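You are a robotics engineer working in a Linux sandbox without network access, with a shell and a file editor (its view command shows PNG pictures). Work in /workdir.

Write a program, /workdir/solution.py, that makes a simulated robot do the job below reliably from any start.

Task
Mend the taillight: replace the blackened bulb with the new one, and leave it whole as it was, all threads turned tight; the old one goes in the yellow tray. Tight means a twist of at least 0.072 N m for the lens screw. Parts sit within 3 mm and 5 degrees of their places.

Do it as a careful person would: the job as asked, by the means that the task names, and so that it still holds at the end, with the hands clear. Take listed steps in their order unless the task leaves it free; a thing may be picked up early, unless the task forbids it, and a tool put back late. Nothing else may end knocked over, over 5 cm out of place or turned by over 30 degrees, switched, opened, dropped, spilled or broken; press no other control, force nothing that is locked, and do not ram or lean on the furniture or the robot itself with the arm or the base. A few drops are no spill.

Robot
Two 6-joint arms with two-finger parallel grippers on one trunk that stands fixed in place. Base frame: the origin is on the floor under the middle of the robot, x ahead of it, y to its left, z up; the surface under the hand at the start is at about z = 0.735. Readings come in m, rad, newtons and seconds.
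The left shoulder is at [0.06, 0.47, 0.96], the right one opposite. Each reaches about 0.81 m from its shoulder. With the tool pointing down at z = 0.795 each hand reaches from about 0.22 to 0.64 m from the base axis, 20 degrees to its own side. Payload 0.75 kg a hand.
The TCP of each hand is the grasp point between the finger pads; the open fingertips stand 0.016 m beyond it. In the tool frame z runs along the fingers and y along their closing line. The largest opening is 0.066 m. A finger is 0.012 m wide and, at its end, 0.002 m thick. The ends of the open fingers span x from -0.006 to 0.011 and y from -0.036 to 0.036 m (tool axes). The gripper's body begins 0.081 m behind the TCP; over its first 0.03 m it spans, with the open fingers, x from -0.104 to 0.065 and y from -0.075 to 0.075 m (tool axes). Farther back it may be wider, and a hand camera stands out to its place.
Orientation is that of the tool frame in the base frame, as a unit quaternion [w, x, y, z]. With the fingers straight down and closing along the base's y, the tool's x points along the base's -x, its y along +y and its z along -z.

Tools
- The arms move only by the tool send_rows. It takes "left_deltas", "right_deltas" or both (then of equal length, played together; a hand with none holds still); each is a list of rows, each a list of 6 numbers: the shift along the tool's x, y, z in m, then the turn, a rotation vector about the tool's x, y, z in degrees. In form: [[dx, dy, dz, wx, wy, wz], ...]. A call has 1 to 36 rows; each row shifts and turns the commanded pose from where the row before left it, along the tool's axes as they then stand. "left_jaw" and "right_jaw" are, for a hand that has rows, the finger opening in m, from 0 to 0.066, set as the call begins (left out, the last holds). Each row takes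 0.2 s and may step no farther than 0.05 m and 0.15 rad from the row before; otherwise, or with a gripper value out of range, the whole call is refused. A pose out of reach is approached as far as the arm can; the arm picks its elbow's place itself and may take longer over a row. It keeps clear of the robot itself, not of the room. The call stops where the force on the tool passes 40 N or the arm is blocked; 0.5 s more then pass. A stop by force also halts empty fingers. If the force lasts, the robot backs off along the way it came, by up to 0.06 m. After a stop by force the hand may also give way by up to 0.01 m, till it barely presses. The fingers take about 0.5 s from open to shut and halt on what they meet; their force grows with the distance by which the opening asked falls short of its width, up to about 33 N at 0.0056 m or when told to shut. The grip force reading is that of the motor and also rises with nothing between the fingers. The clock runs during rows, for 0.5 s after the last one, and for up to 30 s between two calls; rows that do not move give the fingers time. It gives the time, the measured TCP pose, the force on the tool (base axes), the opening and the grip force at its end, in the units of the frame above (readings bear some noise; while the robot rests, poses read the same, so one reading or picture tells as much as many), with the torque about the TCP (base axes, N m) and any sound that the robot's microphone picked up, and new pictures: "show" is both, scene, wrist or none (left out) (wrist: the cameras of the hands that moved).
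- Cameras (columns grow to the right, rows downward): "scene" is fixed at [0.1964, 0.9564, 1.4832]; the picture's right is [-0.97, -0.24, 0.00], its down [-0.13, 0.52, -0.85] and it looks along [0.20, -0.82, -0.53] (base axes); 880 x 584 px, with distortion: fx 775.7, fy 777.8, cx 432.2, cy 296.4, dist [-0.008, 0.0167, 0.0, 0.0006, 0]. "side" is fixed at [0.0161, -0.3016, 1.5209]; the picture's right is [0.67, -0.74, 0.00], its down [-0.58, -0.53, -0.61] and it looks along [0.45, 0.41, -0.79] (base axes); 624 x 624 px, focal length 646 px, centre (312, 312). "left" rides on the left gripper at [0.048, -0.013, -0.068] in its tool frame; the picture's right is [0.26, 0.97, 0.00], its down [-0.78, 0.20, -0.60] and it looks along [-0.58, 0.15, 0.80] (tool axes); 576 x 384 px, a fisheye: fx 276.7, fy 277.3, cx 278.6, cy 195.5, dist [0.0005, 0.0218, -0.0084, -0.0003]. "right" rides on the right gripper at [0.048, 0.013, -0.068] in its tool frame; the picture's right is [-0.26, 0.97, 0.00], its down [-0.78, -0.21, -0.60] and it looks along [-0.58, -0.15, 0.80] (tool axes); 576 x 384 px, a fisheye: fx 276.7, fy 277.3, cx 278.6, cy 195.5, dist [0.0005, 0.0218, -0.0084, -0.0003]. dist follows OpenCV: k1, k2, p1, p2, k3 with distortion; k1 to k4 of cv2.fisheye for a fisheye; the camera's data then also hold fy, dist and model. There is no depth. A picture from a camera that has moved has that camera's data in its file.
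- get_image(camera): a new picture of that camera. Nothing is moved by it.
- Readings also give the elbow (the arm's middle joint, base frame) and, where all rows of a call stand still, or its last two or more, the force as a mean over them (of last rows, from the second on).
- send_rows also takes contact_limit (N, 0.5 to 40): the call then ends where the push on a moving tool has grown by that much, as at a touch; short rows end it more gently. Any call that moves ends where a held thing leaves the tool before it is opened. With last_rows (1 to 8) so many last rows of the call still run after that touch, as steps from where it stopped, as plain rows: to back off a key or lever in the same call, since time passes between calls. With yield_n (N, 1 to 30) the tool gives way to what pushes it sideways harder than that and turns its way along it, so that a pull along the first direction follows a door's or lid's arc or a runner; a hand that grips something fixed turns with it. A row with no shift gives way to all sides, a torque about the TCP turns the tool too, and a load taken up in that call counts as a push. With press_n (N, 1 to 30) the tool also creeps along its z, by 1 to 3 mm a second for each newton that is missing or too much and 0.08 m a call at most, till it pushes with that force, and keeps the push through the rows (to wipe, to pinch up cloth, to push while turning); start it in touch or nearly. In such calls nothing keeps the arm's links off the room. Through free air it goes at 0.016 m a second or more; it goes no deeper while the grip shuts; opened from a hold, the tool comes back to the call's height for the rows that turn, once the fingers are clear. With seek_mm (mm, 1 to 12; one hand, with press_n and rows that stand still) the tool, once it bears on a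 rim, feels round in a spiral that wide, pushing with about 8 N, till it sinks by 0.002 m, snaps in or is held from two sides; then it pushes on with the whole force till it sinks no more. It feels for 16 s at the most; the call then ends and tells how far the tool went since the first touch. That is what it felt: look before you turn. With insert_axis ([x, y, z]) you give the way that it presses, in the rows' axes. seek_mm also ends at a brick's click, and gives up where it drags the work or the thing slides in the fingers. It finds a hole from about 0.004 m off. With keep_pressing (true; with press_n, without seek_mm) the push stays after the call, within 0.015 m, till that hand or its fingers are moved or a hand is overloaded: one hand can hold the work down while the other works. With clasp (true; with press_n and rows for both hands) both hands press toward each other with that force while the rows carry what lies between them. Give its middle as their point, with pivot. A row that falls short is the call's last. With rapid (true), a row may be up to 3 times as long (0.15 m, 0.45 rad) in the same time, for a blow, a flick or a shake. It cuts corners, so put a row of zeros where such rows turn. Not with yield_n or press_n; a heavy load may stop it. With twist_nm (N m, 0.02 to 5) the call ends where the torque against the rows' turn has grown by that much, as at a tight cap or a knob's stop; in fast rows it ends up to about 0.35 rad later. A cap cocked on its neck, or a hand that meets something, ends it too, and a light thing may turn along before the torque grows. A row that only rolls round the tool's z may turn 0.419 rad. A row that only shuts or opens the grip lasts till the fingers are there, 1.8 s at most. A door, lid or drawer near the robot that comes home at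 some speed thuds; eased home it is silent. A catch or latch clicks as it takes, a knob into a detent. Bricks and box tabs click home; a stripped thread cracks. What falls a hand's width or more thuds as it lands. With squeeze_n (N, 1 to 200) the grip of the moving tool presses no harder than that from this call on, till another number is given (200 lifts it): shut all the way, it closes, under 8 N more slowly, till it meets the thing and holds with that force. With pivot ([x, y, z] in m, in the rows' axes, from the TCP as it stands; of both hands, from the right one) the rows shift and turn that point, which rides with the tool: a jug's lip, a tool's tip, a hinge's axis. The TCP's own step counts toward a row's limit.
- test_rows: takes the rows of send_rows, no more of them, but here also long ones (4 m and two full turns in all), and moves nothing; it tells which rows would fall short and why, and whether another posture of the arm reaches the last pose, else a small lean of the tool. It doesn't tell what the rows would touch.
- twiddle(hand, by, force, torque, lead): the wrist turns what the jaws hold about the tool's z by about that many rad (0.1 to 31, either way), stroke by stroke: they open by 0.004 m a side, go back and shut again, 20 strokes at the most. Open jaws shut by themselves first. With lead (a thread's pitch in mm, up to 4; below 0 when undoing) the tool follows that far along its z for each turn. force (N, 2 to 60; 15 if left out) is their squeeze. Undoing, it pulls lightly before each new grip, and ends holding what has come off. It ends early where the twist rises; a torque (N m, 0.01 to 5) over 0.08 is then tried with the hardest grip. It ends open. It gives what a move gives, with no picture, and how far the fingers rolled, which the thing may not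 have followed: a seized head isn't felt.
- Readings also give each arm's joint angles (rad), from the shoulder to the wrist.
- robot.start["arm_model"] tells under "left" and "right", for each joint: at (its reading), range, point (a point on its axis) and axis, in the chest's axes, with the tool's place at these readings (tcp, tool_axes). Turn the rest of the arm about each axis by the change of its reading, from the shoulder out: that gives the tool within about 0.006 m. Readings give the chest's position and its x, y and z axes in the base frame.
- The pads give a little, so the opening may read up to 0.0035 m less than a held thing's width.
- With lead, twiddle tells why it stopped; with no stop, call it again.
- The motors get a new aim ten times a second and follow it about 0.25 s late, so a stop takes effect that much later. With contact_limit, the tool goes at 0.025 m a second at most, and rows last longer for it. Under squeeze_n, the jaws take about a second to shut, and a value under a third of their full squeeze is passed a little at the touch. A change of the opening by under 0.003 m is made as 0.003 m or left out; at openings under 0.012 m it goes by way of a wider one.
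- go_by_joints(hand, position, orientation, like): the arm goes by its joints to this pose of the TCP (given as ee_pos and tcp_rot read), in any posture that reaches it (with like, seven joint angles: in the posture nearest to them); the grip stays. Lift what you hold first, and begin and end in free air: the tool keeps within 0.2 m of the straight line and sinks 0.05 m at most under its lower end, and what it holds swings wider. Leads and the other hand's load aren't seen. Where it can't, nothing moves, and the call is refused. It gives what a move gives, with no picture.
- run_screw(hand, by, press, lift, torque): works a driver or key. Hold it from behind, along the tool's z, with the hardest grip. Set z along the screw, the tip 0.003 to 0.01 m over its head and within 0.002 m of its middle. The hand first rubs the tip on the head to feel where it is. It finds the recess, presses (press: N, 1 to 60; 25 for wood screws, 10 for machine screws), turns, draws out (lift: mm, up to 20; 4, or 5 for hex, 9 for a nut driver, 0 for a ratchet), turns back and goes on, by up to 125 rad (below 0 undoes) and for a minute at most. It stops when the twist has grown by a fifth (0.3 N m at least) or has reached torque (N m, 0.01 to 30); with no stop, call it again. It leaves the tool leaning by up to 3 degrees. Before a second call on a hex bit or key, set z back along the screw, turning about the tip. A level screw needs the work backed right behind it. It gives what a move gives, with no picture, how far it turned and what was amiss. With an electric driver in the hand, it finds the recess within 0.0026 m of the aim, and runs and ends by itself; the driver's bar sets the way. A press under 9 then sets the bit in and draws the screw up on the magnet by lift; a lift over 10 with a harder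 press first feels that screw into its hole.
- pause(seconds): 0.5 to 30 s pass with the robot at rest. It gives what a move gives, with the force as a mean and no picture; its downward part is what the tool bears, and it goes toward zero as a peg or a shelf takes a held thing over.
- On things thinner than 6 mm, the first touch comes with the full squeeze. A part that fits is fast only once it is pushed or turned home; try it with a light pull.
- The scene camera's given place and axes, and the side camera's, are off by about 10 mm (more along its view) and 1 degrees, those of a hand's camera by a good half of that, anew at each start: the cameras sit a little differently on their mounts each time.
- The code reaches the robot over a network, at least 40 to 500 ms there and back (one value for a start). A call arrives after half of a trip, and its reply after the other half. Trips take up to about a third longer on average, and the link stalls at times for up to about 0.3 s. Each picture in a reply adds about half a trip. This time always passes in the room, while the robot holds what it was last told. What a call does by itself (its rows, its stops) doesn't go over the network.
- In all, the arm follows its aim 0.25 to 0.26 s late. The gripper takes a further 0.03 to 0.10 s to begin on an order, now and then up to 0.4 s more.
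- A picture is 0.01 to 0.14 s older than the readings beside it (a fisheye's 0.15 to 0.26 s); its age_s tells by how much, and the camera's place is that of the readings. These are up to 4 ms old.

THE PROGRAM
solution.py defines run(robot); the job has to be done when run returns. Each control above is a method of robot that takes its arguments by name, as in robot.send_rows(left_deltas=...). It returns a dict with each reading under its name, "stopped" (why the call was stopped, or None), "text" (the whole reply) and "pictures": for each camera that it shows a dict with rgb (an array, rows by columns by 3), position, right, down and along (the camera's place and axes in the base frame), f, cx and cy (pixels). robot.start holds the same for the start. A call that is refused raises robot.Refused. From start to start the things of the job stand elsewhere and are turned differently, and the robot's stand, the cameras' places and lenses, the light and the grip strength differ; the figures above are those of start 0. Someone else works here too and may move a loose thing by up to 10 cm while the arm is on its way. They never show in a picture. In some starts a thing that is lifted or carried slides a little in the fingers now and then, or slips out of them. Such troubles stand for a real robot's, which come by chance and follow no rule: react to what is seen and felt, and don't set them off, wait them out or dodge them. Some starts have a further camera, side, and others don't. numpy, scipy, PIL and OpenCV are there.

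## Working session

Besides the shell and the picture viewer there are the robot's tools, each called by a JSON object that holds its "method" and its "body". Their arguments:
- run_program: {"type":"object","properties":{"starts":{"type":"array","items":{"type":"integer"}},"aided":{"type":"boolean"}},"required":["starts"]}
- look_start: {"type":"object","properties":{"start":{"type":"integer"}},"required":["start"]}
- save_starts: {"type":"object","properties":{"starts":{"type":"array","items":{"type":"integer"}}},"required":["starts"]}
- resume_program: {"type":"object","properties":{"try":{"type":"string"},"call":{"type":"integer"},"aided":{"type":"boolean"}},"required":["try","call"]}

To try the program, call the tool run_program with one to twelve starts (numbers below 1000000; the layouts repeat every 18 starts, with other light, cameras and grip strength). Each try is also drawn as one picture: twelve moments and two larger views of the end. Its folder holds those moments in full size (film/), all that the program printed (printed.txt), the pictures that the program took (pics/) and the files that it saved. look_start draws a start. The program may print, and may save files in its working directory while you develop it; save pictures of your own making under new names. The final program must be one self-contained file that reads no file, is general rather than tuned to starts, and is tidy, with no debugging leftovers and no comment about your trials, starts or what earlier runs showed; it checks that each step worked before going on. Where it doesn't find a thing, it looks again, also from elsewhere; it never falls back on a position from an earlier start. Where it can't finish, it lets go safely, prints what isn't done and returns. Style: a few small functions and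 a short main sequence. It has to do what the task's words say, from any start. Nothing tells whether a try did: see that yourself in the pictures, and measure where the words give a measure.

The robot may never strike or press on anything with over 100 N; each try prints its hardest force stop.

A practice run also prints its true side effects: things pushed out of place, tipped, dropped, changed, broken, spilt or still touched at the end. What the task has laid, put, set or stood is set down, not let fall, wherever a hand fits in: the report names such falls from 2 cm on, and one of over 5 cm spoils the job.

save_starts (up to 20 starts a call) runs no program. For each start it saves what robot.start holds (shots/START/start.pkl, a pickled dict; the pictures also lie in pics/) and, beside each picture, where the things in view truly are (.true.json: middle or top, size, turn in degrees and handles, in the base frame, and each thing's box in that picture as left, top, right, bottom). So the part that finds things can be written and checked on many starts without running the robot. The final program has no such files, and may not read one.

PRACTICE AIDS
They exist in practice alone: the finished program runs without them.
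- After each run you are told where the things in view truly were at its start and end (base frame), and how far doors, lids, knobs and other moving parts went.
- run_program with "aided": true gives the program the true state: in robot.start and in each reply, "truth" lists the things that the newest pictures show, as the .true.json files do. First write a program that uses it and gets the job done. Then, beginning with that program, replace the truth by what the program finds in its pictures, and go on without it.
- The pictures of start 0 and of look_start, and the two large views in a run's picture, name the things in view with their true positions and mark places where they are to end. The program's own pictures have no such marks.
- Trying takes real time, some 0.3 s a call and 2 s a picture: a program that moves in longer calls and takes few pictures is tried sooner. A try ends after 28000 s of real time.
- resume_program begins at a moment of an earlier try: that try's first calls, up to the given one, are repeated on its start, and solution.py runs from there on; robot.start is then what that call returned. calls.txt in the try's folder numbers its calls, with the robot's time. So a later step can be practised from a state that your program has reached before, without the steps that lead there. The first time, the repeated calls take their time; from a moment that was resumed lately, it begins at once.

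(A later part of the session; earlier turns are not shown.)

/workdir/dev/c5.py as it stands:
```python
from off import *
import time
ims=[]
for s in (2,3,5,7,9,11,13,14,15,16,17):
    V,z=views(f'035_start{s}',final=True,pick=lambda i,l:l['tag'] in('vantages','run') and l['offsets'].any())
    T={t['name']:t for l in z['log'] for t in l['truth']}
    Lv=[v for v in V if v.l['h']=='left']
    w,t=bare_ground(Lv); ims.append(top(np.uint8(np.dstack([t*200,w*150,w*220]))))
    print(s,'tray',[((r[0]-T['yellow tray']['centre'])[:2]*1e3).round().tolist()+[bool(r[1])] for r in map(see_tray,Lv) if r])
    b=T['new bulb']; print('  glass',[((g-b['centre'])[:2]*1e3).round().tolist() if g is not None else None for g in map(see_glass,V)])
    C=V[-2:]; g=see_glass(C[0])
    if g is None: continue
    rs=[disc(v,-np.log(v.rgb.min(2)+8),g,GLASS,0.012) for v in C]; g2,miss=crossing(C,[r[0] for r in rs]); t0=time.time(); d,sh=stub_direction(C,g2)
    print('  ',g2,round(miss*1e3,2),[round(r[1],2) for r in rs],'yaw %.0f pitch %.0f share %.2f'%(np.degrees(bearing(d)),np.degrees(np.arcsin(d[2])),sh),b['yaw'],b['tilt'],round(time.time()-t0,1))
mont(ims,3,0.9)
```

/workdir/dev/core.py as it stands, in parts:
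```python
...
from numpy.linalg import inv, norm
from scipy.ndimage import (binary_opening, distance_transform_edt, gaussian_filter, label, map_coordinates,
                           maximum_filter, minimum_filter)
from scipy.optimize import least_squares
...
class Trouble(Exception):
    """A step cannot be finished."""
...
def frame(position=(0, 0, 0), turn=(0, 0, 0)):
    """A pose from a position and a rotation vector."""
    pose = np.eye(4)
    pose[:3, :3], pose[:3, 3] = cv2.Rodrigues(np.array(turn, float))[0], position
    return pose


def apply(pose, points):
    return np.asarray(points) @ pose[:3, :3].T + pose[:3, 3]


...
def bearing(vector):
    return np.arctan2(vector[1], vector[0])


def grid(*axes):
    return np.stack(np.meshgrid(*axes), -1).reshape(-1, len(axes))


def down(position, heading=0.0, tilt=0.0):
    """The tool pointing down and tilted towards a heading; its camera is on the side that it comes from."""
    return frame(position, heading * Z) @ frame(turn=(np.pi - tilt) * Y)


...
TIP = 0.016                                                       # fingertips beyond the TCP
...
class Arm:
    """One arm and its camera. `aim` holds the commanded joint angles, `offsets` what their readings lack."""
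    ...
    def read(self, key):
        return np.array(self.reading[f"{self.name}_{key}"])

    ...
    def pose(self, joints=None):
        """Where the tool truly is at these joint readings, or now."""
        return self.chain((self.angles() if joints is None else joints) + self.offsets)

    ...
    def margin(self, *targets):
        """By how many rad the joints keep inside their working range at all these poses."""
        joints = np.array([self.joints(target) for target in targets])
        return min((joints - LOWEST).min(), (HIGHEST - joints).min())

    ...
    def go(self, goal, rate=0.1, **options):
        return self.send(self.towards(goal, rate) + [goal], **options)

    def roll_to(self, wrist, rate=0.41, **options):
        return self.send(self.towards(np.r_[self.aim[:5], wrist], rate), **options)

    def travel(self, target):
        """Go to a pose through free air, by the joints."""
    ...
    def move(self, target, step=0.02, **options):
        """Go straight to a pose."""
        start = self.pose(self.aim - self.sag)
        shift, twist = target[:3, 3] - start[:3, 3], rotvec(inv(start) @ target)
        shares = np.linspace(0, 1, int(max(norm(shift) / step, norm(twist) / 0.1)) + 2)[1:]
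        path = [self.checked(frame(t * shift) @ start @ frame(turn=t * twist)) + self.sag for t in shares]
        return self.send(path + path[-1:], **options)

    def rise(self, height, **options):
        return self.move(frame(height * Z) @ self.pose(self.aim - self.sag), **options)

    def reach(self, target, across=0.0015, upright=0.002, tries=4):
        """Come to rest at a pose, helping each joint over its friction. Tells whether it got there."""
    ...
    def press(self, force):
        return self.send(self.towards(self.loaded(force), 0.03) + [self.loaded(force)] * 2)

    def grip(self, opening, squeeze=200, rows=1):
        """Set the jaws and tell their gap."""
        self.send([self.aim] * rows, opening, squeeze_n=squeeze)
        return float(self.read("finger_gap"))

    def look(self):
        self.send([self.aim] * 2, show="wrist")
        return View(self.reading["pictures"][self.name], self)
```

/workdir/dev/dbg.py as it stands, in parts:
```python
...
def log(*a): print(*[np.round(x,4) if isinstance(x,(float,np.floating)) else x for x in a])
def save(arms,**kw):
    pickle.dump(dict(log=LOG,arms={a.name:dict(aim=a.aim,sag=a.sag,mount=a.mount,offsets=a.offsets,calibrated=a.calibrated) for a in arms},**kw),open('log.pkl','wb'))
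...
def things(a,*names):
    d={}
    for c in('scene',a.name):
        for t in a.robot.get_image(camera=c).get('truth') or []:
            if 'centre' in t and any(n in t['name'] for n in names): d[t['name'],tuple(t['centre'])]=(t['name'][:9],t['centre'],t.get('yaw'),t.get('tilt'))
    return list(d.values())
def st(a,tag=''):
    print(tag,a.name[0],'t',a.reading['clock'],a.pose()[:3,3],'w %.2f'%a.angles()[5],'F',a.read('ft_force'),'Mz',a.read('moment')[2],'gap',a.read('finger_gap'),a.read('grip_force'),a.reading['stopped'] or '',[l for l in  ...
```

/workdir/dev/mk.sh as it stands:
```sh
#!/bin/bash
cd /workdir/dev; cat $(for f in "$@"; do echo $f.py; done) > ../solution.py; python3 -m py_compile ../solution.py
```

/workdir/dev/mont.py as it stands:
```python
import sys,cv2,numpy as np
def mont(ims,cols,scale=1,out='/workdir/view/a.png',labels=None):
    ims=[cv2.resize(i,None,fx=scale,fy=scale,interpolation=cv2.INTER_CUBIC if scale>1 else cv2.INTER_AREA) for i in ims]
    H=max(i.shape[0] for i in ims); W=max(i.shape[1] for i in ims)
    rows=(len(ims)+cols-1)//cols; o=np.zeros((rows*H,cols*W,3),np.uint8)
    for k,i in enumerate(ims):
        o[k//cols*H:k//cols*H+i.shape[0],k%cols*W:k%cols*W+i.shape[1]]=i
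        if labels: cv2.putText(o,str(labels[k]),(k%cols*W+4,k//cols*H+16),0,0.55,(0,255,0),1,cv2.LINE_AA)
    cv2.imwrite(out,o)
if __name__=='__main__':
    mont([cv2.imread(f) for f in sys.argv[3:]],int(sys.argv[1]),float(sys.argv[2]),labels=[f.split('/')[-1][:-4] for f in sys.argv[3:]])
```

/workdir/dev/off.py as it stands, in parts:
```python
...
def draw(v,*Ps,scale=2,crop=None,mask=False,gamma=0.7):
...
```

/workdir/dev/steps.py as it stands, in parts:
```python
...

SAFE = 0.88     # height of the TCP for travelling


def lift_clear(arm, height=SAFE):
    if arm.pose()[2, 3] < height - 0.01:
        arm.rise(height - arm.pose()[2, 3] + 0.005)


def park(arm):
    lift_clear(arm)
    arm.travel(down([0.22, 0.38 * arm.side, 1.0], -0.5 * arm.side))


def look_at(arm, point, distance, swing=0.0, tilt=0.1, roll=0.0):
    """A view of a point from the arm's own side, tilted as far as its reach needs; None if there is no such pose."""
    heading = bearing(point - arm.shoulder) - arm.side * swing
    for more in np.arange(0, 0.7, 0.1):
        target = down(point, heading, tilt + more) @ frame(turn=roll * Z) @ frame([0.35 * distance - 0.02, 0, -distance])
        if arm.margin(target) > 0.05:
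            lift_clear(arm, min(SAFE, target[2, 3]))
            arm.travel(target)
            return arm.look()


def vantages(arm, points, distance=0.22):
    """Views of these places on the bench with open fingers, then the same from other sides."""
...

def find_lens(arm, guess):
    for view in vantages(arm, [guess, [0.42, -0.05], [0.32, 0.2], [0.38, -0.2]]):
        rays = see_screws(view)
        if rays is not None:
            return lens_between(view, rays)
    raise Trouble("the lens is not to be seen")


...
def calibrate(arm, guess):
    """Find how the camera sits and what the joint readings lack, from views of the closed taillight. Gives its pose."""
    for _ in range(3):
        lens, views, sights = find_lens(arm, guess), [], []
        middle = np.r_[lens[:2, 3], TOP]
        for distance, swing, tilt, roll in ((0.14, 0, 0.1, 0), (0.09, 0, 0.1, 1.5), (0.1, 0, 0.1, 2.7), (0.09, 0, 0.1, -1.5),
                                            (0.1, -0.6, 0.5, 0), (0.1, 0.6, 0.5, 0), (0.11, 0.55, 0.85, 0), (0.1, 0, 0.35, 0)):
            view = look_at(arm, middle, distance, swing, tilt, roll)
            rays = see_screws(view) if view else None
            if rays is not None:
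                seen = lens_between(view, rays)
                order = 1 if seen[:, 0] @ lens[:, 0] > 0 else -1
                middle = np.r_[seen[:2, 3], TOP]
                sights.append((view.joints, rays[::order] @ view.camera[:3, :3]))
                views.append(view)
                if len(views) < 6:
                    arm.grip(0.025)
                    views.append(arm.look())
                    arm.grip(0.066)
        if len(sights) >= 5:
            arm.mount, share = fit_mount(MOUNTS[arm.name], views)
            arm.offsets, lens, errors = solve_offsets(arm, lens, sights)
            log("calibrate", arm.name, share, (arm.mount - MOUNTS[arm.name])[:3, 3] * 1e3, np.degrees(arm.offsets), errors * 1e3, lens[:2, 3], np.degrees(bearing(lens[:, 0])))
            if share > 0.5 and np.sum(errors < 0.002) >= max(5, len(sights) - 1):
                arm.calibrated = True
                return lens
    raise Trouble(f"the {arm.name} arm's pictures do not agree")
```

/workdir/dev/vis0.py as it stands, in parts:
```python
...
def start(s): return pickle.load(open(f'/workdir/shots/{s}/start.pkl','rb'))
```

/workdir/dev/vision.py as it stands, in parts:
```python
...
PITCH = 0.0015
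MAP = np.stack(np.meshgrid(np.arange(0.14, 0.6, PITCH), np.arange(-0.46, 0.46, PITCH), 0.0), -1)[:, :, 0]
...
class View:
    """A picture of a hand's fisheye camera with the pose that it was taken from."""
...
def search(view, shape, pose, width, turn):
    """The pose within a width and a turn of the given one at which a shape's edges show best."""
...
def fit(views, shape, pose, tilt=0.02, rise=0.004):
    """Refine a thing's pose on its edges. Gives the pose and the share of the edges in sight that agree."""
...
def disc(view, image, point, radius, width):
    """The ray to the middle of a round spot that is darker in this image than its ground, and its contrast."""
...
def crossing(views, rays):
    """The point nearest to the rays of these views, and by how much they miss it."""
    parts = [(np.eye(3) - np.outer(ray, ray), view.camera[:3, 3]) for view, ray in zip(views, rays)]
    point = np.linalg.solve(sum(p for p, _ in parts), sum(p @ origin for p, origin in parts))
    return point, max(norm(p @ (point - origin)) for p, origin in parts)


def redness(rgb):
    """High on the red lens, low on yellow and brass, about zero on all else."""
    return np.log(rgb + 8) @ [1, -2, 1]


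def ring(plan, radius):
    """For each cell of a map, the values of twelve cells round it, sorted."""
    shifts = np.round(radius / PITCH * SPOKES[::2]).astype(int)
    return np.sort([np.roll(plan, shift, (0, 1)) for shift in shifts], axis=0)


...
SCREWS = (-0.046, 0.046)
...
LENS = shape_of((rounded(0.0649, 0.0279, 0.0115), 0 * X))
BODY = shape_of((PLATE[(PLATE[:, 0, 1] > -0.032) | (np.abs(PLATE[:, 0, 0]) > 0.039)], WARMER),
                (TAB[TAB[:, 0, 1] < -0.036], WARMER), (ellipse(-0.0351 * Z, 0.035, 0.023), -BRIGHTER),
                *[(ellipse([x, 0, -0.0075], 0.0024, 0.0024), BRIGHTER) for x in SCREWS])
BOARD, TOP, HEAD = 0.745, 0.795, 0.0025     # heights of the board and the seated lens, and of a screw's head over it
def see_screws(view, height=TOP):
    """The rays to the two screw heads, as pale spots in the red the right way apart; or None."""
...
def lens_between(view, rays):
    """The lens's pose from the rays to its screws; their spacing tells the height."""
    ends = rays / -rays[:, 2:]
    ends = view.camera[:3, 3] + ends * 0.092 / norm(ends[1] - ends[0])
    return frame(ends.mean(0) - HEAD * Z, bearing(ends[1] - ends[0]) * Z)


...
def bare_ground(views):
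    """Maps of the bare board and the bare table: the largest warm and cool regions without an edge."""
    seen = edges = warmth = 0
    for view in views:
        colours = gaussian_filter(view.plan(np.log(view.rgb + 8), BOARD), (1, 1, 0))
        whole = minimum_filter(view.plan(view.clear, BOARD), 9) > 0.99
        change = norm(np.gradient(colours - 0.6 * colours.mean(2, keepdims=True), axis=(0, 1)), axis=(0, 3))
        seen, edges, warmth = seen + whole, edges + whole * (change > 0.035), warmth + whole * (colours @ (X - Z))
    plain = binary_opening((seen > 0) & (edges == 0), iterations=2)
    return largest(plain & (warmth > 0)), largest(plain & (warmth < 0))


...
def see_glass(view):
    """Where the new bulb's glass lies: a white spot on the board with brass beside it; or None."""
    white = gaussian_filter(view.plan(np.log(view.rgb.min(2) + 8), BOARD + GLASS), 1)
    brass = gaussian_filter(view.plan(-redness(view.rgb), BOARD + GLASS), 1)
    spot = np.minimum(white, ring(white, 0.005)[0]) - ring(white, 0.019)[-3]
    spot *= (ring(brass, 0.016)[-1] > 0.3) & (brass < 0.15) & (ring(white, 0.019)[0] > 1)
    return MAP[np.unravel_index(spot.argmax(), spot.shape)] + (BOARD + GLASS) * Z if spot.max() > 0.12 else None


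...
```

```bash
cd /workdir/dev; python3 - <<'E'
s=open('vision.py').read()
s=s.replace("(change > 0.035)","(change > 0.042)")
s=s.replace('''    plain = binary_opening((seen > 0) & (edges == 0), iterations=2)
''','''    things = label((seen == 0) | (edges > 0))[0]
    plain = binary_opening((things == 0) | (np.bincount(things.ravel())[things] < 120), iterations=2)
''')
s=s.replace("(ring(brass, 0.016)[-1] > 0.3) & (brass < 0.15) & (ring(white, 0.019)[0] > 1)","(ring(brass, 0.016)[-1] > 0.3) & (ring(brass, 0.04)[-2] < 0.3) & (brass < 0.15) & (ring(white, 0.019)[0] > 1)")
open('vision.py','w').write(s)
s=open('steps.py').read()
s=s.replace("frame([0.35 * distance - 0.02, 0, -distance])","frame([0.3 * distance - 0.023, 0, -distance])")
s=s.replace("(0.1, -0.6, 0.5, 0), (0.1, 0.6, 0.5, 0), (0.11, 0.55, 0.85, 0), (0.1, 0, 0.35, 0)):","(0.13, -0.6, 0.5, 0), (0.12, 0.6, 0.5, 0), (0.12, 0.5, 0.85, 2), (0.13, 0, 0.65, 0)):")
s=s.replace('''def find_lens(arm, guess):
    for view in vantages(arm, [guess, [0.42, -0.05], [0.32, 0.2], [0.38, -0.2]]):
        rays = see_screws(view)
        if rays is not None:
            return lens_between(view, rays)
''','''def find_lens(arm, guess, height=TOP):
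    """The pose of the lens that stands at this height, in its place or off it."""
    for view in vantages(arm, [guess, *BENCH]):
        rays = see_screws(view, height)
        if rays is not None:
            lens = lens_between(view, rays)
            if abs(lens[2, 3] - height) < 0.05:
                return lens
''')
s=s.replace('SAFE = 0.88     # height of the TCP for travelling\n','SAFE = 0.88                                                      # height of the TCP for travelling\nBENCH = [[0.42, -0.05], [0.32, 0.15], [0.38, -0.22], [0.33, 0.33]]     # places to look at for what is lost\n')
s+='''

def align(arms, lenses):
    """Turn each arm's frame about its waist until both see the taillight in the same place. Gives that pose."""
    def turned(angles):
        return [frame(arm.shoulder, angle * Z) @ frame(-arm.shoulder) @ lens for arm, angle, lens in zip(arms, angles, lenses)]

    angles = least_squares(lambda a: np.r_[np.subtract(*turned(a))[:2, 3] / 0.002, a / 0.03], [0, 0], loss="cauchy").x
    for arm, angle in zip(arms, angles):
        arm.offsets[0] += angle
    log("align", np.degrees(angles))
    return turned(angles)[1]


def close_views(arm, point, distance=0.08, rolls=(-1.5, 0.3, 2.1)):
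    """Views of a point from close by, with the camera on several sides of it."""
    arm.grip(0.066)
    views = [look_at(arm, point, distance, roll=roll) for roll in rolls]
    if None in views:
        raise Trouble(f"the {arm.name} arm cannot look at {point.round(3)}")
    return views


def level(pose, height):
    return frame([*pose[:2, 3], height], bearing(pose[:, 0]) * Z)


def measure_lens(arm, guess, height=TOP):
    """The exact pose of the lens, turned as near as may be to the guess."""
    for attempt in range(4):
        lens = level(find_lens(arm, guess[:, 3], height) if attempt else guess, height)
        views = close_views(arm, lens[:3, 3], rolls=(-0.9, 0.9))
        lens, share = fit(views, LENS, search(views[0], LENS, lens, 0.012, 0.07), rise=0.006)
        log("lens", arm.name, share, lens[:3, 3], np.degrees(bearing(lens[:, 0])), np.degrees(lens[:2, 2]))
        if share > 0.6:
            return lens if lens[:, 0] @ guess[:, 0] > 0 else lens @ frame(turn=np.pi * Z)
    raise Trouble("the lens cannot be made out")


def measure_body(arm, guess):
    """The exact pose of the open taillight, turned as near as may be to the guess."""
    for attempt in range(4):
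        body = level(guess, TOP)
        views = close_views(arm, body[:3, 3] - 0.02 * Z, rolls=(-0.9, 0.9))
        body, share = fit(views, BODY, search(views[0], BODY, body, 0.012, 0.07))
        log("body", arm.name, share, body[:3, 3], np.degrees(bearing(body[:, 0])), np.degrees(body[:2, 2]))
        if share > 0.55:
            return level(body, body[2, 3])
    raise Trouble("the taillight's body cannot be made out")


def places(bare, half_x, half_y):
    """Poses for the taillight or its lens across the bench, and how much room a rectangle has at each."""
    room = (distance_transform_edt(bare) - distance_transform_edt(~bare)) * PITCH
    least = minimum_filter(room, (int(2 * half_y / PITCH), int(2 * half_x / PITCH)), mode="constant", cval=-1)
    return least[::6, ::6].ravel()


# ---------------------------------------------------------------- the lens

LEAN = 0.96     # tilt of each hand when both work on the bulb


def lens_grasp(arm, *lenses):
    """The least tilted hold across the lens, in its frame, that the arm reaches at all these poses; or None."""
    for tilt, heading in grid(np.arange(0, 0.9, 0.1), [0, np.pi])[np.argsort(np.tile(np.arange(9), 2), kind="stable")]:
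        grasp = down(-0.004 * Z, heading, tilt)
        if arm.margin(*[frame(rise * Z) @ lens @ grasp for lens in lenses for rise in (0, 0.06)]) > 0.1:
            return grasp


def hover(arm, target, height=0.05):
    lift_clear(arm, min(SAFE, target[2, 3] + height))
    arm.travel(frame(height * Z) @ target)


def take_lens(arm, lens, grasp):
    """Grip the lens and lift it. Gives how it lies in the tool frame."""
    arm.grip(0.066)
    hover(arm, lens @ grasp)
    arm.reach(frame(0.025 * Z) @ lens @ grasp)
    arm.reach(lens @ grasp)
    arm.grip(0, 15, 3)
    held = inv(arm.pose()) @ lens
    held[1, 3] = 0
    arm.rise(0.045)
    return held


def holds(arm, width):
    return abs(arm.grip(0, arm.squeeze) - width) < 0.004


def set_down(arm, target, force=4, opening=0.066):
    arm.reach(frame(0.006 * Z) @ target, 0.001, 0.002, 5)
    arm.move(target)
    arm.press(force)
    log("set", (arm.pose() - target)[:3, 3] * 1e3)
    arm.grip(opening, rows=2)
    arm.rise(0.05)


def carry(arms, lens, goal):
    """Carry the closed taillight by its lens to a goal. Gives where it then stands."""
    for _ in range(4):
        able = [arm for arm in arms if lens_grasp(arm, lens, goal) is not None]
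        if not able:
            raise Trouble("the taillight is out of reach")
        arm = min(able, key=lambda arm: lens_grasp(arm, lens, goal)[2, 2])
        make_way(arms, arm)
        lens = measure_lens(arm, lens)
        if norm((lens - goal)[:2, 3]) < 0.008 and lens[:, 0] @ goal[:, 0] > np.cos(0.06):
            return lens
        grasp = lens_grasp(arm, lens, goal)
        if grasp is not None:
            target = goal @ inv(take_lens(arm, lens, grasp))
            arm.move(frame(0.04 * Z) @ target)
            set_down(arm, target)
            lens = goal
    raise Trouble("the taillight could not be carried")


def make_way(arms, worker):
    for arm in arms:
        if arm is not worker and arm.pose()[2, 3] < 0.98:
            park(arm)


def choose_places(left, right, home):
    """Where to work on the taillight, in reach of both arms, and where to rest its lens meanwhile."""
    views = [view for view, _ in zip(vantages(left, [[0.33, 0.08], [0.3, 0.28], [0.44, 0.14], [0.3, -0.05]]), range(8))]
    board, table = bare_ground(views)
    under = lambda pose, x, y: (np.abs(apply(inv(pose), MAP)[..., :2]) < [x, y]).all(-1)
    board |= under(home, 0.085, 0.055)
    spots = [frame(point + TOP * Z, -np.pi / 2 * Z) for point in MAP[::6, ::6].reshape(-1, 3)]
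    room = np.minimum(places(board, 0.068, 0.042), places(binary_closing(board | table, iterations=6), 0.14, 0.025))
    worth = np.minimum(room, 0.015) - 0.02 * np.array([norm((spot - home)[:2, 3]) for spot in spots])
    for index in np.argsort(-worth)[:np.sum(room > -0.01)]:
        spot = spots[index]
        if (left.margin(*[spot @ down(x * X) for x in SCREWS], spot @ down(-0.014 * Z, 0, LEAN)) > 0.2
                and right.margin(spot @ down(-0.02 * Z, np.pi, LEAN)) > 0.2):
            log("spot", spot[:2, 3], room[index])
            return spot, board & ~under(spot, 0.16, 0.06), table & ~under(spot, 0.16, 0.06)
    raise Trouble("there is no room to work in")


# ---------------------------------------------------------------- the screws

SWING = 2.8     # the wrist turns between this angle and its opposite


def find_head(arm, point):
    """Hover over a screw and find its head from three sides; None if it is not there."""
    above = down(point + 0.035 * Z, bearing(point - arm.shoulder))
    arm.grip(0.04)
    hover(arm, above, 0.015)
    arm.reach(above)
    views = []
    for wrist in (-1, 0.9, SWING):
        arm.roll_to(wrist)
        views.append(arm.look())
    rays, contrasts = zip(*[disc(view, redness(view.rgb), point, 0.0043, 0.008) for view in views])
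    head, miss = crossing(views, rays)
    log("head", (head - point) * 1e3, miss * 1e3, np.array(contrasts))
    return head if miss < 0.001 and min(contrasts) > 0.1 else None


def straddle(arm, head, top, wrist):
    """Put the fingertips on the lens on both sides of a screw's head."""
    joints = arm.joints(down(head, bearing(head - arm.shoulder)))
    target = down([*head[:2], top], bearing(head - arm.shoulder)) @ frame(turn=(wrist - joints[5]) * Z) @ frame([-0.0015, 0, -TIP])
    arm.roll_to(wrist, jaw=0.018)
    arm.reach(frame((head[2] - top + 0.002) * Z) @ target, 0.001, 0.002, 6)
    arm.reach(target, tries=2)
    log("straddle", apply(inv(arm.pose()), head) * 1e3)


def undo_screw(arm, lens, x):
    """Turn a screw out of its post with the fingers; it stays in the lens."""
    for strokes in (10, 4, 4, 0):
        head = find_head(arm, apply(lens, [x, 0, HEAD + 0.002]))
        if head is None:
            lens = measure_lens(arm, lens)
            continue
        if strokes < 10 and head[2] > lens[2, 3] + HEAD + 0.004:
            return lens
        straddle(arm, head, lens[2, 3], SWING)
        rest = arm.aim
        arm.press(6)
        gaps = [arm.grip(0, rows=2)]
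        arm.roll_to(SWING - 1.4, 0.2)
        arm.go(np.r_[rest[:5], arm.aim[5]])
        for stroke in range(strokes):
            arm.roll_to(-SWING)
            arm.grip(0.018)
            arm.roll_to(SWING)
            gaps.append(arm.grip(0 if stroke + 1 < strokes else 0.018))
        log(np.array(gaps) * 1e3, apply(inv(arm.pose()), head) * 1e3)
        arm.rise(0.04)
    raise Trouble("a lens screw does not come loose")
'''
open('steps.py','w').write(s)
s=open('core.py').read()
s=s.replace("(binary_opening, distance_transform_edt, gaussian_filter, label, map_coordinates,\n                           maximum_filter, minimum_filter)","(binary_closing, binary_opening, distance_transform_edt, gaussian_filter, label,\n                           map_coordinates, maximum_filter, minimum_filter)")
open('core.py','w').write(s)
E
cat > t7.py <<'E'
def run(robot):
    L,R=A=Arm(robot,'left'),Arm(robot,'right'); K={}
    try:
        park(R); a=calibrate(L,[0.4,0.0]); park(L); home=align(A,[a,calibrate(R,a[:2,3])]); park(R); K['home']=home; print(home[:2,3],things(L,'red tail'))
        spot,K['board'],K['table']=choose_places(L,R,home)
        lens=carry(A,home,spot); print(things(L,'red tail')); make_way(A,L); lens=measure_lens(L,lens)
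        for x in SCREWS: lens=undo_screw(L,lens,x); print(things(L,'lens screw','red tail'))
        K['lens']=lens
    except Trouble as e: print('TROUBLE',e)
    finally: save([L,R],**K)
E
./mk.sh core vision steps dbg t7; python3 c5.py | grep glass
```

```text
  glass [[-5.0, -12.0], None, None, [-6.0, -9.0], [-14.0, 5.0], None, [-14.0, 5.0], [-20.0, 8.0], [-20.0, 3.0]]
  glass [None, None, None, None, None, None, None, [-6.0, 11.0], [-4.0, 10.0]]
  glass [[6.0, -13.0], None, None, None, [-6.0, 10.0], [-7.0, 11.0], [-6.0, 10.0], [-7.0, 10.0], [-10.0, 5.0]]
  glass [None, None, None, None, [8.0, -6.0], [9.0, -4.0], [8.0, -6.0], [9.0, -4.0], [11.0, -4.0]]
  glass [None, None, None, None, [2.0, 11.0], [-1.0, 13.0], [4.0, 10.0], [-1.0, 14.0], [-1.0, 13.0]]
  glass [None, None, None, None, None, [4.0, 9.0], None, [6.0, 9.0], [4.0, 9.0]]
  glass [None, None, [-4.0, 5.0], [-3.0, 7.0], None, None, None, [-12.0, -1.0], [-10.0, -2.0]]
  glass [[-2.0, -13.0], None, None, None, [9.0, -7.0], [7.0, -3.0], [9.0, -9.0], [6.0, -4.0], [6.0, -7.0]]
  glass [None, None, None, [1.0, -11.0], None, [-7.0, 1.0], None, [-1.0, -2.0], [-2.0, -2.0]]
  glass [[-5.0, -17.0], None, None, None, [20.0, -14.0], [22.0, -9.0], [20.0, -14.0], [22.0, -11.0], [20.0, -12.0]]
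  glass [[14.0, -3.0], None, None, None, None, [15.0, -9.0], [15.0, -11.0], [14.0, -11.0], [14.0, -12.0]]
```

{"method": "run_program", "body": {"starts": [1], "aided": true}}

```text
start 1: the program ran to its end; ended at 463 s after 270 calls; force stops 0; side effects: tail lens is still touched; tail screw1 is still touched; picture: runs/036_start1/film.png
truly, at the start (base frame, m): taillight body middle [0.406, 0.06, 0.767], turned -76.0 degrees; red tail lens middle [0.413, 0.061, 0.773], turned -76.0 degrees; new bulb middle [0.348, -0.147, 0.754], turned 75.0 degrees; lens screw middle [0.402, 0.106, 0.787], turned -76.0 degrees; lens screw middle [0.423, 0.017, 0.787], turned -76.0 degrees; yellow tray top [0.425, 0.221, 0.749], turned -90.0 degrees; yellow tray middle [0.425, 0.221, 0.76], turned -90.0 degrees; orange cross screwdriver middle [0.272, -0.118, 0.76], turned -90.0 degrees; taillight parts board middle [0.364, 0.022, 0.746], turned -90.0 degrees; taillight leaflet middle [0.719, 0.061, 0.868], turned -101.0 degrees; orange work shirt middle [0.589, 0.495, 0.781], its own corners (two of the hem, then the upper outer ends) [[0.549, 0.535, 0.737], [0.483, 0.46, 0.737], [0.605, 0.435, 0.736], [0.513, 0.601, 0.736]], the middle of its top edge [0.59, 0.497, 0.737], 12% lying open
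truly, at the end (base frame, m): taillight body middle [0.385, 0.066, 0.791], turned 95.0 degrees; red tail lens middle [0.378, 0.065, 0.797], turned 94.0 degrees; new bulb middle [0.348, -0.147, 0.754], turned 75.0 degrees; lens screw middle [0.383, 0.018, 0.808], turned 47.0 degrees; lens screw middle [0.375, 0.109, 0.817], turned 9.0 degrees; yellow tray top [0.429, 0.221, 0.749], turned -88.0 degrees; taillight parts board middle [0.364, 0.022, 0.746], turned -90.0 degrees; yellow tray middle [0.429, 0.221, 0.76], turned -88.0 degrees; orange cross screwdriver middle [0.276, -0.116, 0.76], turned -69.0 degrees; taillight leaflet middle [0.719, 0.061, 0.868], turned -101.0 degrees; yellow patch lead middle [0.514, -0.515, 0.737]; orange work shirt middle [0.589, 0.495, 0.781], its own corners (two of the hem, then the upper outer ends) [[0.549, 0.535, 0.737], [0.483, 0.46, 0.737], [0.605, 0.435, 0.736], [0.513, 0.601, 0.736]], the middle of its top edge [0.59, 0.497, 0.737], 12% lying open
calibrate left 0.955 [-6.3568  0.6921 16.4298] [-0.     -0.1126 -0.1177 -3.3359  1.1458 -5.1977] [0.4378 0.2008 0.5287 0.5    0.381  0.3477] [0.4025 0.0518] -76.8302
calibrate right 0.9791 [-0.8217 -1.2269  2.4625] [-0.      0.0281 -0.1868 -0.4862 -2.452   0.1124] [1.2231 0.3094 0.2065 0.6118 0.5036 0.4979 0.232  0.2855] [0.422  0.0602] -76.3696
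align [1.9595 0.576 ]
[0.4167 0.0638] [('red tail ', [0.413, 0.061, 0.773], -76.0, 0)]
spot [0.347 0.026] -0.0081
lens left 0.7548 [0.4161 0.0636 0.7946] -74.8313 [0.1562 0.2066]
set [-0.6156  2.5087 -0.6918]
lens left 0.7651 [0.3437 0.0308 0.793 ] -88.5191 [0.4644 0.1751]
[('red tail ', [0.34, 0.029, 0.773], -90.0, 0)]
lens left 0.8224 [0.3436 0.0308 0.7928] -88.4589 [-0.0062  0.7097]
head [ 0.5235 -1.0653 -0.3092] 0.4094 [0.5621 0.8983 0.8833]
straddle [ 2.2106 -0.2264 13.9592]
[ 8.   0.   0.   0.   0.   0.   0.   0.   0.   0.  17.9] [4.3461 1.2018 9.2639]
head [ 3.8406  0.799  -2.6426] 5.0166 [0.0274 0.0113 0.0084]
lens left 0.4615 [0.332  0.0391 0.794 ] -83.7193 [-2.8539 -0.5376]
lens left 0.6194 [0.3867 0.0579 0.7948] -83.7134 [ 1.0235 -0.9725]
head [-0.0699  0.5123 -4.2003] 0.2333 [0.5809 0.9819 0.704 ]
straddle [ 0.4407 -0.4913 15.576 ]
[ 7.2  8.   7.6  7.6 17.9] [ 0.3957 -0.3043 18.0069]
head [-0.0964 -0.2602 -1.1607] 0.1765 [0.5737 0.9634 0.6621]
straddle [ 2.8272  0.3251 12.214 ]
[8.] [ 0.288   2.8709 12.2164]
TROUBLE a lens screw does not come loose
```

View /workdir/runs/036_start1/film.png

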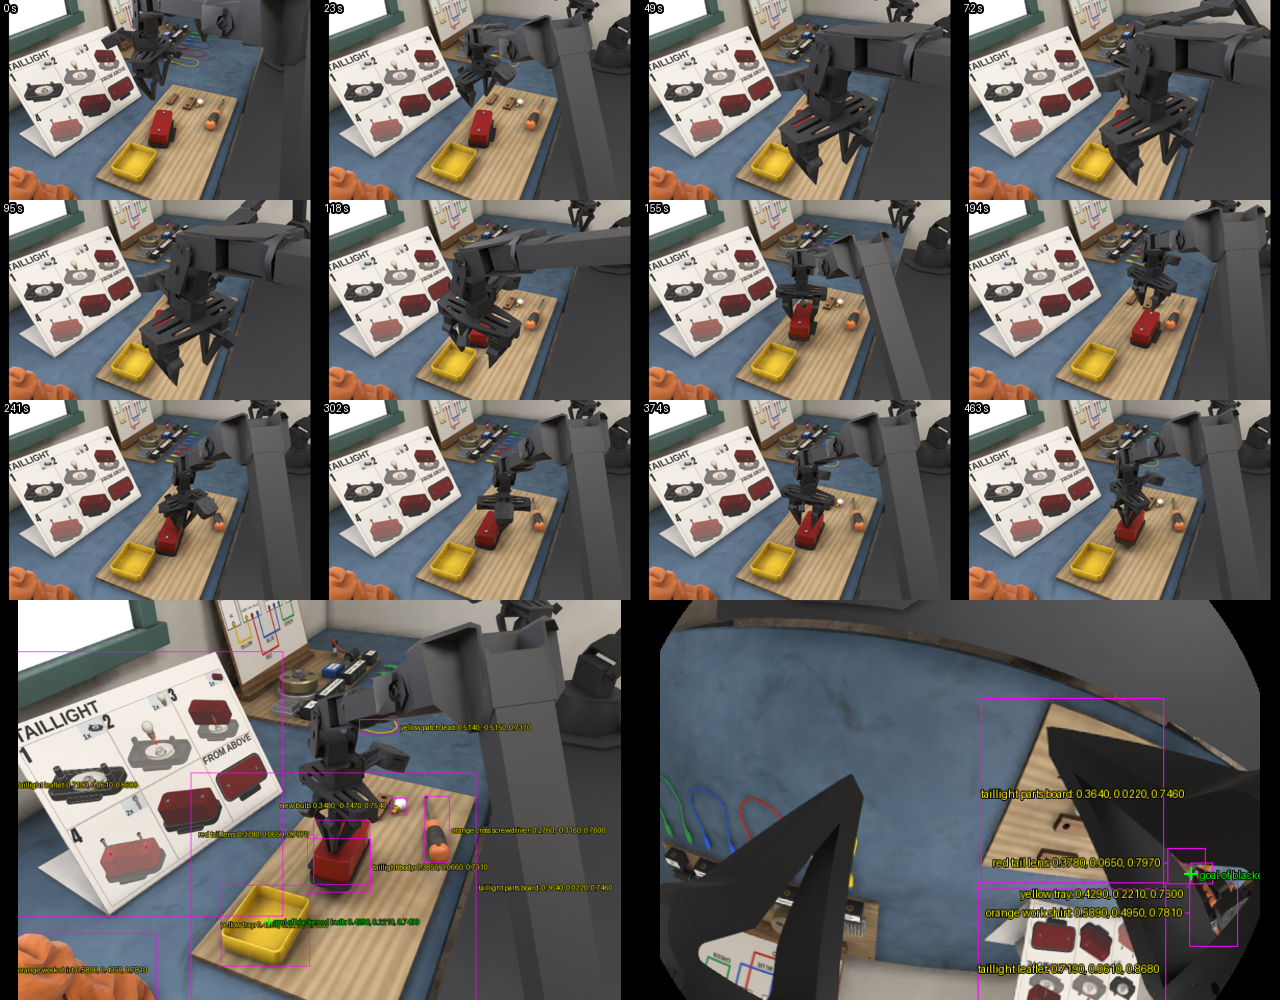

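```bash
cd /workdir/dev; cat > c6.py <<'E'
from off import *
V,z=views('036_start1')
print([(v.i,v.l['tag'][:6],round(v.l['t'])) for v in V if v.i>30])
W=[v for v in V if v.l['t']>215]
mont([draw(v,scale=1) for v in W[:20]],5,0.65,labels=[(v.i,round(v.l['t'])) for v in W[:20]])
E
python3 c6.py; sed -n '120,175p' ../runs/036_start1/calls.txt | tr '\n' ';' | cut -c1-1500
```

```text
[(31, 'vantag', 129), (32, 'close_', 133), (33, 'close_', 136), (34, 'close_', 177), (35, 'close_', 182), (36, 'close_', 188), (37, 'close_', 192), (38, 'undo_s', 204), (39, 'undo_s', 207), (40, 'undo_s', 210), (41, 'undo_s', 333), (42, 'undo_s', 336), (43, 'undo_s', 339), (44, 'close_', 346), (45, 'close_', 350), (46, 'vantag', 354), (47, 'close_', 358), (48, 'close_', 361), (49, 'undo_s', 372), (50, 'undo_s', 375), (51, 'undo_s', 378), (52, 'undo_s', 440), (53, 'undo_s', 443), (54, 'undo_s', 446)]
120 187.6 s send_rows;121 188.8 s send_rows;122 191.0 s go_by_joints;123 192.2 s send_rows;124 193.7 s send_rows;125 195.2 s go_by_joints;126 197.0 s send_rows;127 198.5 s send_rows;128 200.1 s send_rows;129 201.6 s send_rows;130 203.0 s send_rows;131 204.1 s send_rows;132 206.0 s send_rows;133 207.1 s send_rows;134 208.9 s send_rows;135 210.1 s send_rows;136 211.4 s send_rows;137 213.1 s send_rows;138 214.7 s send_rows;139 216.2 s send_rows;140 217.8 s send_rows;141 219.3 s send_rows;142 220.6 s send_rows;143 222.8 s send_rows;144 223.9 s send_rows;145 226.9 s send_rows;146 227.8 s send_rows;147 231.4 s send_rows;148 232.5 s send_rows;149 236.1 s send_rows;150 237.3 s send_rows;151 240.9 s send_rows;152 242.3 s send_rows;153 245.8 s send_rows;154 247.0 s send_rows;155 250.5 s send_rows;156 251.9 s send_rows;157 255.4 s send_rows;158 256.6 s send_rows;159 260.1 s send_rows;160 261.3 s send_rows;161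 264.9 s send_rows;162 266.0 s send_rows;163 269.6 s send_rows;164 270.7 s send_rows;165 274.3 s send_rows;166 275.5 s send_rows;167 279.1 s send_rows;168 280.2 s send_rows;169 283.7 s send_rows;170 284.9 s send_rows;171 288.4 s send_rows;172 289.6 s send_rows;173 293.1 s send_rows;174 294.1 s send_rows;175 297.6 s send_rows;
```

```bash
cd /workdir/dev
cat >> dbg.py <<'E'
STATES={}; _init=Arm.__init__
def init(self,*a): _init(self,*a); ARMS.append(self)
Arm.__init__=init
def _rec(f):
    def g(self,*a,**k):
        r=f(self,*a,**k); STATES[self.reading['clock']]={x.name:{k:v for k,v in x.__dict__.items() if k not in('robot','reading')} for x in ARMS[-2:]}; return r
    return g
Arm.send=_rec(Arm.send); Arm.travel=_rec(Arm.travel)
_save=save; _load=load
def save(arms,**kw): _save(arms,states=STATES,**kw)
def load(robot,run):
    L,R,z=_load(robot,run); S=z.get('states',{}); t=[k for k in S if k<=robot.start['clock']+1e-6]
    if t:
        for a in(L,R): a.__dict__.update(S[max(t)][a.name])
    return L,R,z
def yaws(a,near):
    tr=a.robot.get_image(camera=a.name)['truth']; s=[t for t in tr if t['name']=='lens screw' and norm(np.array(t['centre'][:2])-near[:2])<0.03]; l=[t for t in tr if 'red tail' in t['name']]
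    return (l[0]['yaw'] if l else None, s[0]['yaw'] if s else None, s[0]['centre'][2] if s else None)
E
cat > t8.py <<'E'
def run(robot):
    L,R,z=load(robot,'036_start1'); a=L; lens=frame([0.3436,0.0308,0.7928],np.radians(-88.46)*Z)
    a.travel(frame(0.01*Z)@a.pose()); head=find_head(a,apply(lens,[-0.046,0,HEAD+0.002])); straddle(a,head,lens[2,3],SWING); st(a)
    a.press(6); st(a); a.grip(0,rows=2); st(a); print(yaws(a,head))
    for k in range(1,8):
        a.roll_to(SWING-0.2*k,0.2); print(k,yaws(a,head),'lag %.4f'%(a.aim[5]-a.angles()[5]),a.read('moment')[2],a.read('finger_gap'),a.read('grip_force'),a.read('ft_force'),a.pose()[2,3].round(4))
    save([L,R],head=head,lens=lens)
E
./mk.sh core vision steps dbg t8
```

```text
(no output)
```

{"method": "resume_program", "body": {"try": "036_start1", "call": 135, "aided": true}}

```text
start 1: the program ran to its end; ended at 247 s after 33 calls; force stops 0; side effects: tail screw0 is still touched; picture: runs/037_start1/film.png
truly, at the start (base frame, m): taillight body middle [0.406, 0.06, 0.767], turned -76.0 degrees; red tail lens middle [0.413, 0.061, 0.773], turned -76.0 degrees; new bulb middle [0.348, -0.147, 0.754], turned 75.0 degrees; lens screw middle [0.402, 0.106, 0.787], turned -76.0 degrees; lens screw middle [0.423, 0.017, 0.787], turned -76.0 degrees; yellow tray top [0.425, 0.221, 0.749], turned -90.0 degrees; yellow tray middle [0.425, 0.221, 0.76], turned -90.0 degrees; orange cross screwdriver middle [0.272, -0.118, 0.76], turned -90.0 degrees; taillight parts board middle [0.364, 0.022, 0.746], turned -90.0 degrees; taillight leaflet middle [0.719, 0.061, 0.868], turned -101.0 degrees; orange work shirt middle [0.589, 0.495, 0.781], its own corners (two of the hem, then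 the upper outer ends) [[0.549, 0.535, 0.737], [0.483, 0.46, 0.737], [0.605, 0.435, 0.736], [0.513, 0.601, 0.736]], the middle of its top edge [0.59, 0.497, 0.737], 12% lying open
truly, at the end (base frame, m): taillight body middle [0.333, 0.03, 0.767], turned -91.0 degrees; red tail lens middle [0.339, 0.03, 0.773], turned -91.0 degrees; new bulb middle [0.348, -0.147, 0.754], turned 75.0 degrees; lens screw middle [0.34, 0.076, 0.787], turned -14.0 degrees; lens screw middle [0.338, -0.016, 0.787], turned -91.0 degrees; yellow tray top [0.425, 0.221, 0.749], turned -90.0 degrees; taillight parts board middle [0.364, 0.022, 0.746], turned -90.0 degrees; yellow tray middle [0.425, 0.221, 0.76], turned -90.0 degrees; orange cross screwdriver middle [0.272, -0.118, 0.76], turned -90.0 degrees; taillight leaflet middle [0.719, 0.061, 0.868], turned -101.0 degrees
head [ 0.31   -0.7423 -1.7969] 0.3027 [0.6131 0.9059 0.7817]
straddle [ 0.9081  0.0994 15.0548]
 l t 234.1 [0.3419 0.0766 0.8106] w 2.80 F [ 0.5  1.  -1.4] Mz -0.07 gap 0.0179 0.1  
 l t 235.7 [0.3417 0.077  0.8106] w 2.80 F [-0.8  0.1  7.5] Mz 0.04 gap 0.0179 0.0  
 l t 237.1 [0.3421 0.0766 0.8111] w 2.80 F [-0.4  1.2 11.7] Mz 0.0 gap 0.0072 30.8  
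(-92.0, -92.0, 0.787)
1 (-92.0, -83.0, 0.787) lag -0.0110 0.0 0.0072 30.7 [ 0.2 -1.  12.8] 0.8111
2 (-92.0, -71.0, 0.787) lag -0.0100 0.01 0.0072 30.7 [ 1.9 -3.8 12.7] 0.8111
3 (-92.0, -60.0, 0.787) lag -0.0030 0.04 0.0072 31.0 [ 2.3 -4.  13.7] 0.8106
4 (-92.0, -49.0, 0.787) lag -0.0090 -0.01 0.0072 31.4 [ 0.5 -2.9 11.8] 0.8115
5 (-92.0, -37.0, 0.787) lag -0.0080 0.02 0.0072 31.0 [ 1.4 -2.2 10. ] 0.8115
6 (-91.0, -26.0, 0.787) lag -0.0060 0.02 0.0072 31.0 [-0.5  0.9  8.6] 0.8111
7 (-91.0, -14.0, 0.787) lag -0.0030 -0.01 0.0072 30.6 [-0.3 -0.5  9. ] 0.8111
```

```bash
cd /workdir/dev; cat > t8.py <<'E'
def run(robot):
    L,R,z=load(robot,'036_start1'); a=L; st(a); print(yaws(a,np.array([0.34,0.076]))); print(a.reading['text'])
    v=View(robot.get_image(camera='left')['pictures']['left'],a); cv2.imwrite('v.png',np.uint8(v.rgb[...,::-1]))
E
./mk.sh core vision steps dbg t8
```

```text
(no output)
```

{"method": "resume_program", "body": {"try": "036_start1", "call": 143, "aided": true}}

```text
start 1: the program ran to its end; ended at 224 s after 2 calls; force stops 0; side effects: tail screw0 is still touched; picture: runs/038_start1/film.png
truly, at the start (base frame, m): taillight body middle [0.406, 0.06, 0.767], turned -76.0 degrees; red tail lens middle [0.413, 0.061, 0.773], turned -76.0 degrees; new bulb middle [0.348, -0.147, 0.754], turned 75.0 degrees; lens screw middle [0.402, 0.106, 0.787], turned -76.0 degrees; lens screw middle [0.423, 0.017, 0.787], turned -76.0 degrees; yellow tray top [0.425, 0.221, 0.749], turned -90.0 degrees; yellow tray middle [0.425, 0.221, 0.76], turned -90.0 degrees; orange cross screwdriver middle [0.272, -0.118, 0.76], turned -90.0 degrees; taillight parts board middle [0.364, 0.022, 0.746], turned -90.0 degrees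; taillight leaflet middle [0.719, 0.061, 0.868], turned -101.0 degrees; orange work shirt middle [0.589, 0.495, 0.781], its own corners (two of the hem, then the upper outer ends) [[0.549, 0.535, 0.737], [0.483, 0.46, 0.737], [0.605, 0.435, 0.736], [0.513, 0.601, 0.736]], the middle of its top edge [0.59, 0.497, 0.737], 12% lying open
truly, at the end (base frame, m): taillight body middle [0.334, 0.031, 0.767], turned -90.0 degrees; red tail lens middle [0.34, 0.03, 0.773], turned -90.0 degrees; new bulb middle [0.348, -0.147, 0.754], turned 75.0 degrees; lens screw middle [0.34, 0.077, 0.787], turned -12.0 degrees; lens screw middle [0.34, -0.015, 0.787], turned -90.0 degrees; yellow tray top [0.425, 0.221, 0.749], turned -90.0 degrees; taillight parts board middle [0.364, 0.022, 0.746], turned -90.0 degrees; yellow tray middle [0.425, 0.221, 0.76], turned -90.0 degrees; orange cross screwdriver middle [0.272, -0.118, 0.76], turned -90.0 degrees; taillight leaflet middle [0.719, 0.061, 0.868], turned -101.0 degrees; yellow patch lead middle [0.514, -0.515, 0.737]
 l t 222.8 [0.3404 0.0746 0.8104] w 1.40 F [ 2.6 -5.5 14.2] Mz 0.07 gap 0.008 31.0  
(-90.0, -12.0, 0.787)
clock: 222.8
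left_ee_pos: [0.3373, 0.0677, 0.8096]
left_tcp_rot: [0.007, 0.935, 0.353, 0.027]
left_ft_force: [2.6, -5.5, 14.2]
left_moment: [0.1, 0.18, 0.07]
left_finger_gap: 0.008
left_grip_force: 31.0
left_joint angles: [0.988, 0.641, 0.0, 1.477, -0.059, 1.002, -1.401]
left_elbow: [0.1849, 0.2801, 1.165]
right_ee_pos: [0.2097, -0.3861, 0.997]
right_tcp_rot: [-0.024, -0.243, 0.97, -0.003]
right_ft_force: [0.6, 0.0, 0.8]
right_moment: [0.03, -0.01, 0.04]
right_finger_gap: 0.0654
right_grip_force: 0.1
right_joint angles: [0.504, -0.581, 0.0, 2.309, 0.005, 1.464, 0.01]
right_elbow: [-0.041, -0.5248, 1.243]
left joints allow a turn about the tool's z of: [1.571, -4.363]
chest position: [-0.0001, -0.0002, 0.9601]
chest axes: [[1.0, 0.0, 0.0001], [0.0, 1.0, 0.0001], [-0.0001, -0.0001, 1.0]]
```

{"method": "resume_program", "body": {"try": "036_start1", "call": 144, "aided": true}}

```text
start 1: the program ran to its end; ended at 225 s after 2 calls; force stops 0; side effects: tail screw0 is still touched; picture: runs/039_start1/film.png
truly, at the start (base frame, m): taillight body middle [0.406, 0.06, 0.767], turned -76.0 degrees; red tail lens middle [0.413, 0.061, 0.773], turned -76.0 degrees; new bulb middle [0.348, -0.147, 0.754], turned 75.0 degrees; lens screw middle [0.402, 0.106, 0.787], turned -76.0 degrees; lens screw middle [0.423, 0.017, 0.787], turned -76.0 degrees; yellow tray top [0.425, 0.221, 0.749], turned -90.0 degrees; yellow tray middle [0.425, 0.221, 0.76], turned -90.0 degrees; orange cross screwdriver middle [0.272, -0.118, 0.76], turned -90.0 degrees; taillight parts board middle [0.364, 0.022, 0.746], turned -90.0 degrees; taillight leaflet middle [0.719, 0.061, 0.868], turned -101.0 degrees; orange work shirt middle [0.589, 0.495, 0.781], its own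 corners (two of the hem, then the upper outer ends) [[0.549, 0.535, 0.737], [0.483, 0.46, 0.737], [0.605, 0.435, 0.736], [0.513, 0.601, 0.736]], the middle of its top edge [0.59, 0.497, 0.737], 12% lying open
truly, at the end (base frame, m): taillight body middle [0.334, 0.031, 0.767], turned -90.0 degrees; red tail lens middle [0.34, 0.031, 0.773], turned -90.0 degrees; new bulb middle [0.348, -0.147, 0.754], turned 75.0 degrees; lens screw middle [0.34, 0.077, 0.787], turned -12.0 degrees; lens screw middle [0.34, -0.015, 0.787], turned -90.0 degrees; yellow tray top [0.425, 0.221, 0.749], turned -90.0 degrees; taillight parts board middle [0.364, 0.022, 0.746], turned -90.0 degrees; yellow tray middle [0.425, 0.221, 0.76], turned -90.0 degrees; orange cross screwdriver middle [0.272, -0.118, 0.76], turned -90.0 degrees; taillight leaflet middle [0.719, 0.061, 0.868], turned -101.0 degrees; yellow patch lead middle [0.514, -0.515, 0.737]
 l t 223.9 [0.3405 0.0747 0.8104] w 1.40 F [ 0.7 -2.7  4.2] Mz -0.01 gap 0.008 31.0  
(-90.0, -12.0, 0.787)
clock: 223.9
left_ee_pos: [0.3372, 0.068, 0.8096]
left_tcp_rot: [0.006, 0.935, 0.354, 0.027]
left_ft_force: [0.7, -2.7, 4.2]
left_moment: [-0.02, -0.06, -0.01]
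left_finger_gap: 0.008
left_grip_force: 31.0
left_joint angles: [0.988, 0.641, 0.0, 1.477, -0.059, 1.002, -1.4]
left_elbow: [0.1849, 0.2801, 1.165]
right_ee_pos: [0.2097, -0.3861, 0.997]
right_tcp_rot: [-0.024, -0.243, 0.97, -0.003]
right_ft_force: [0.6, 0.0, 0.8]
right_moment: [0.03, -0.01, 0.04]
right_finger_gap: 0.0654
right_grip_force: 0.1
right_joint angles: [0.504, -0.581, 0.0, 2.309, 0.005, 1.464, 0.01]
right_elbow: [-0.041, -0.5248, 1.243]
left joints allow a turn about the tool's z of: [1.571, -4.363]
chest position: [-0.0, -0.0001, 0.9601]
chest axes: [[1.0, 0.0, 0.0], [0.0, 1.0, 0.0], [0.0, 0.0, 1.0]]
```

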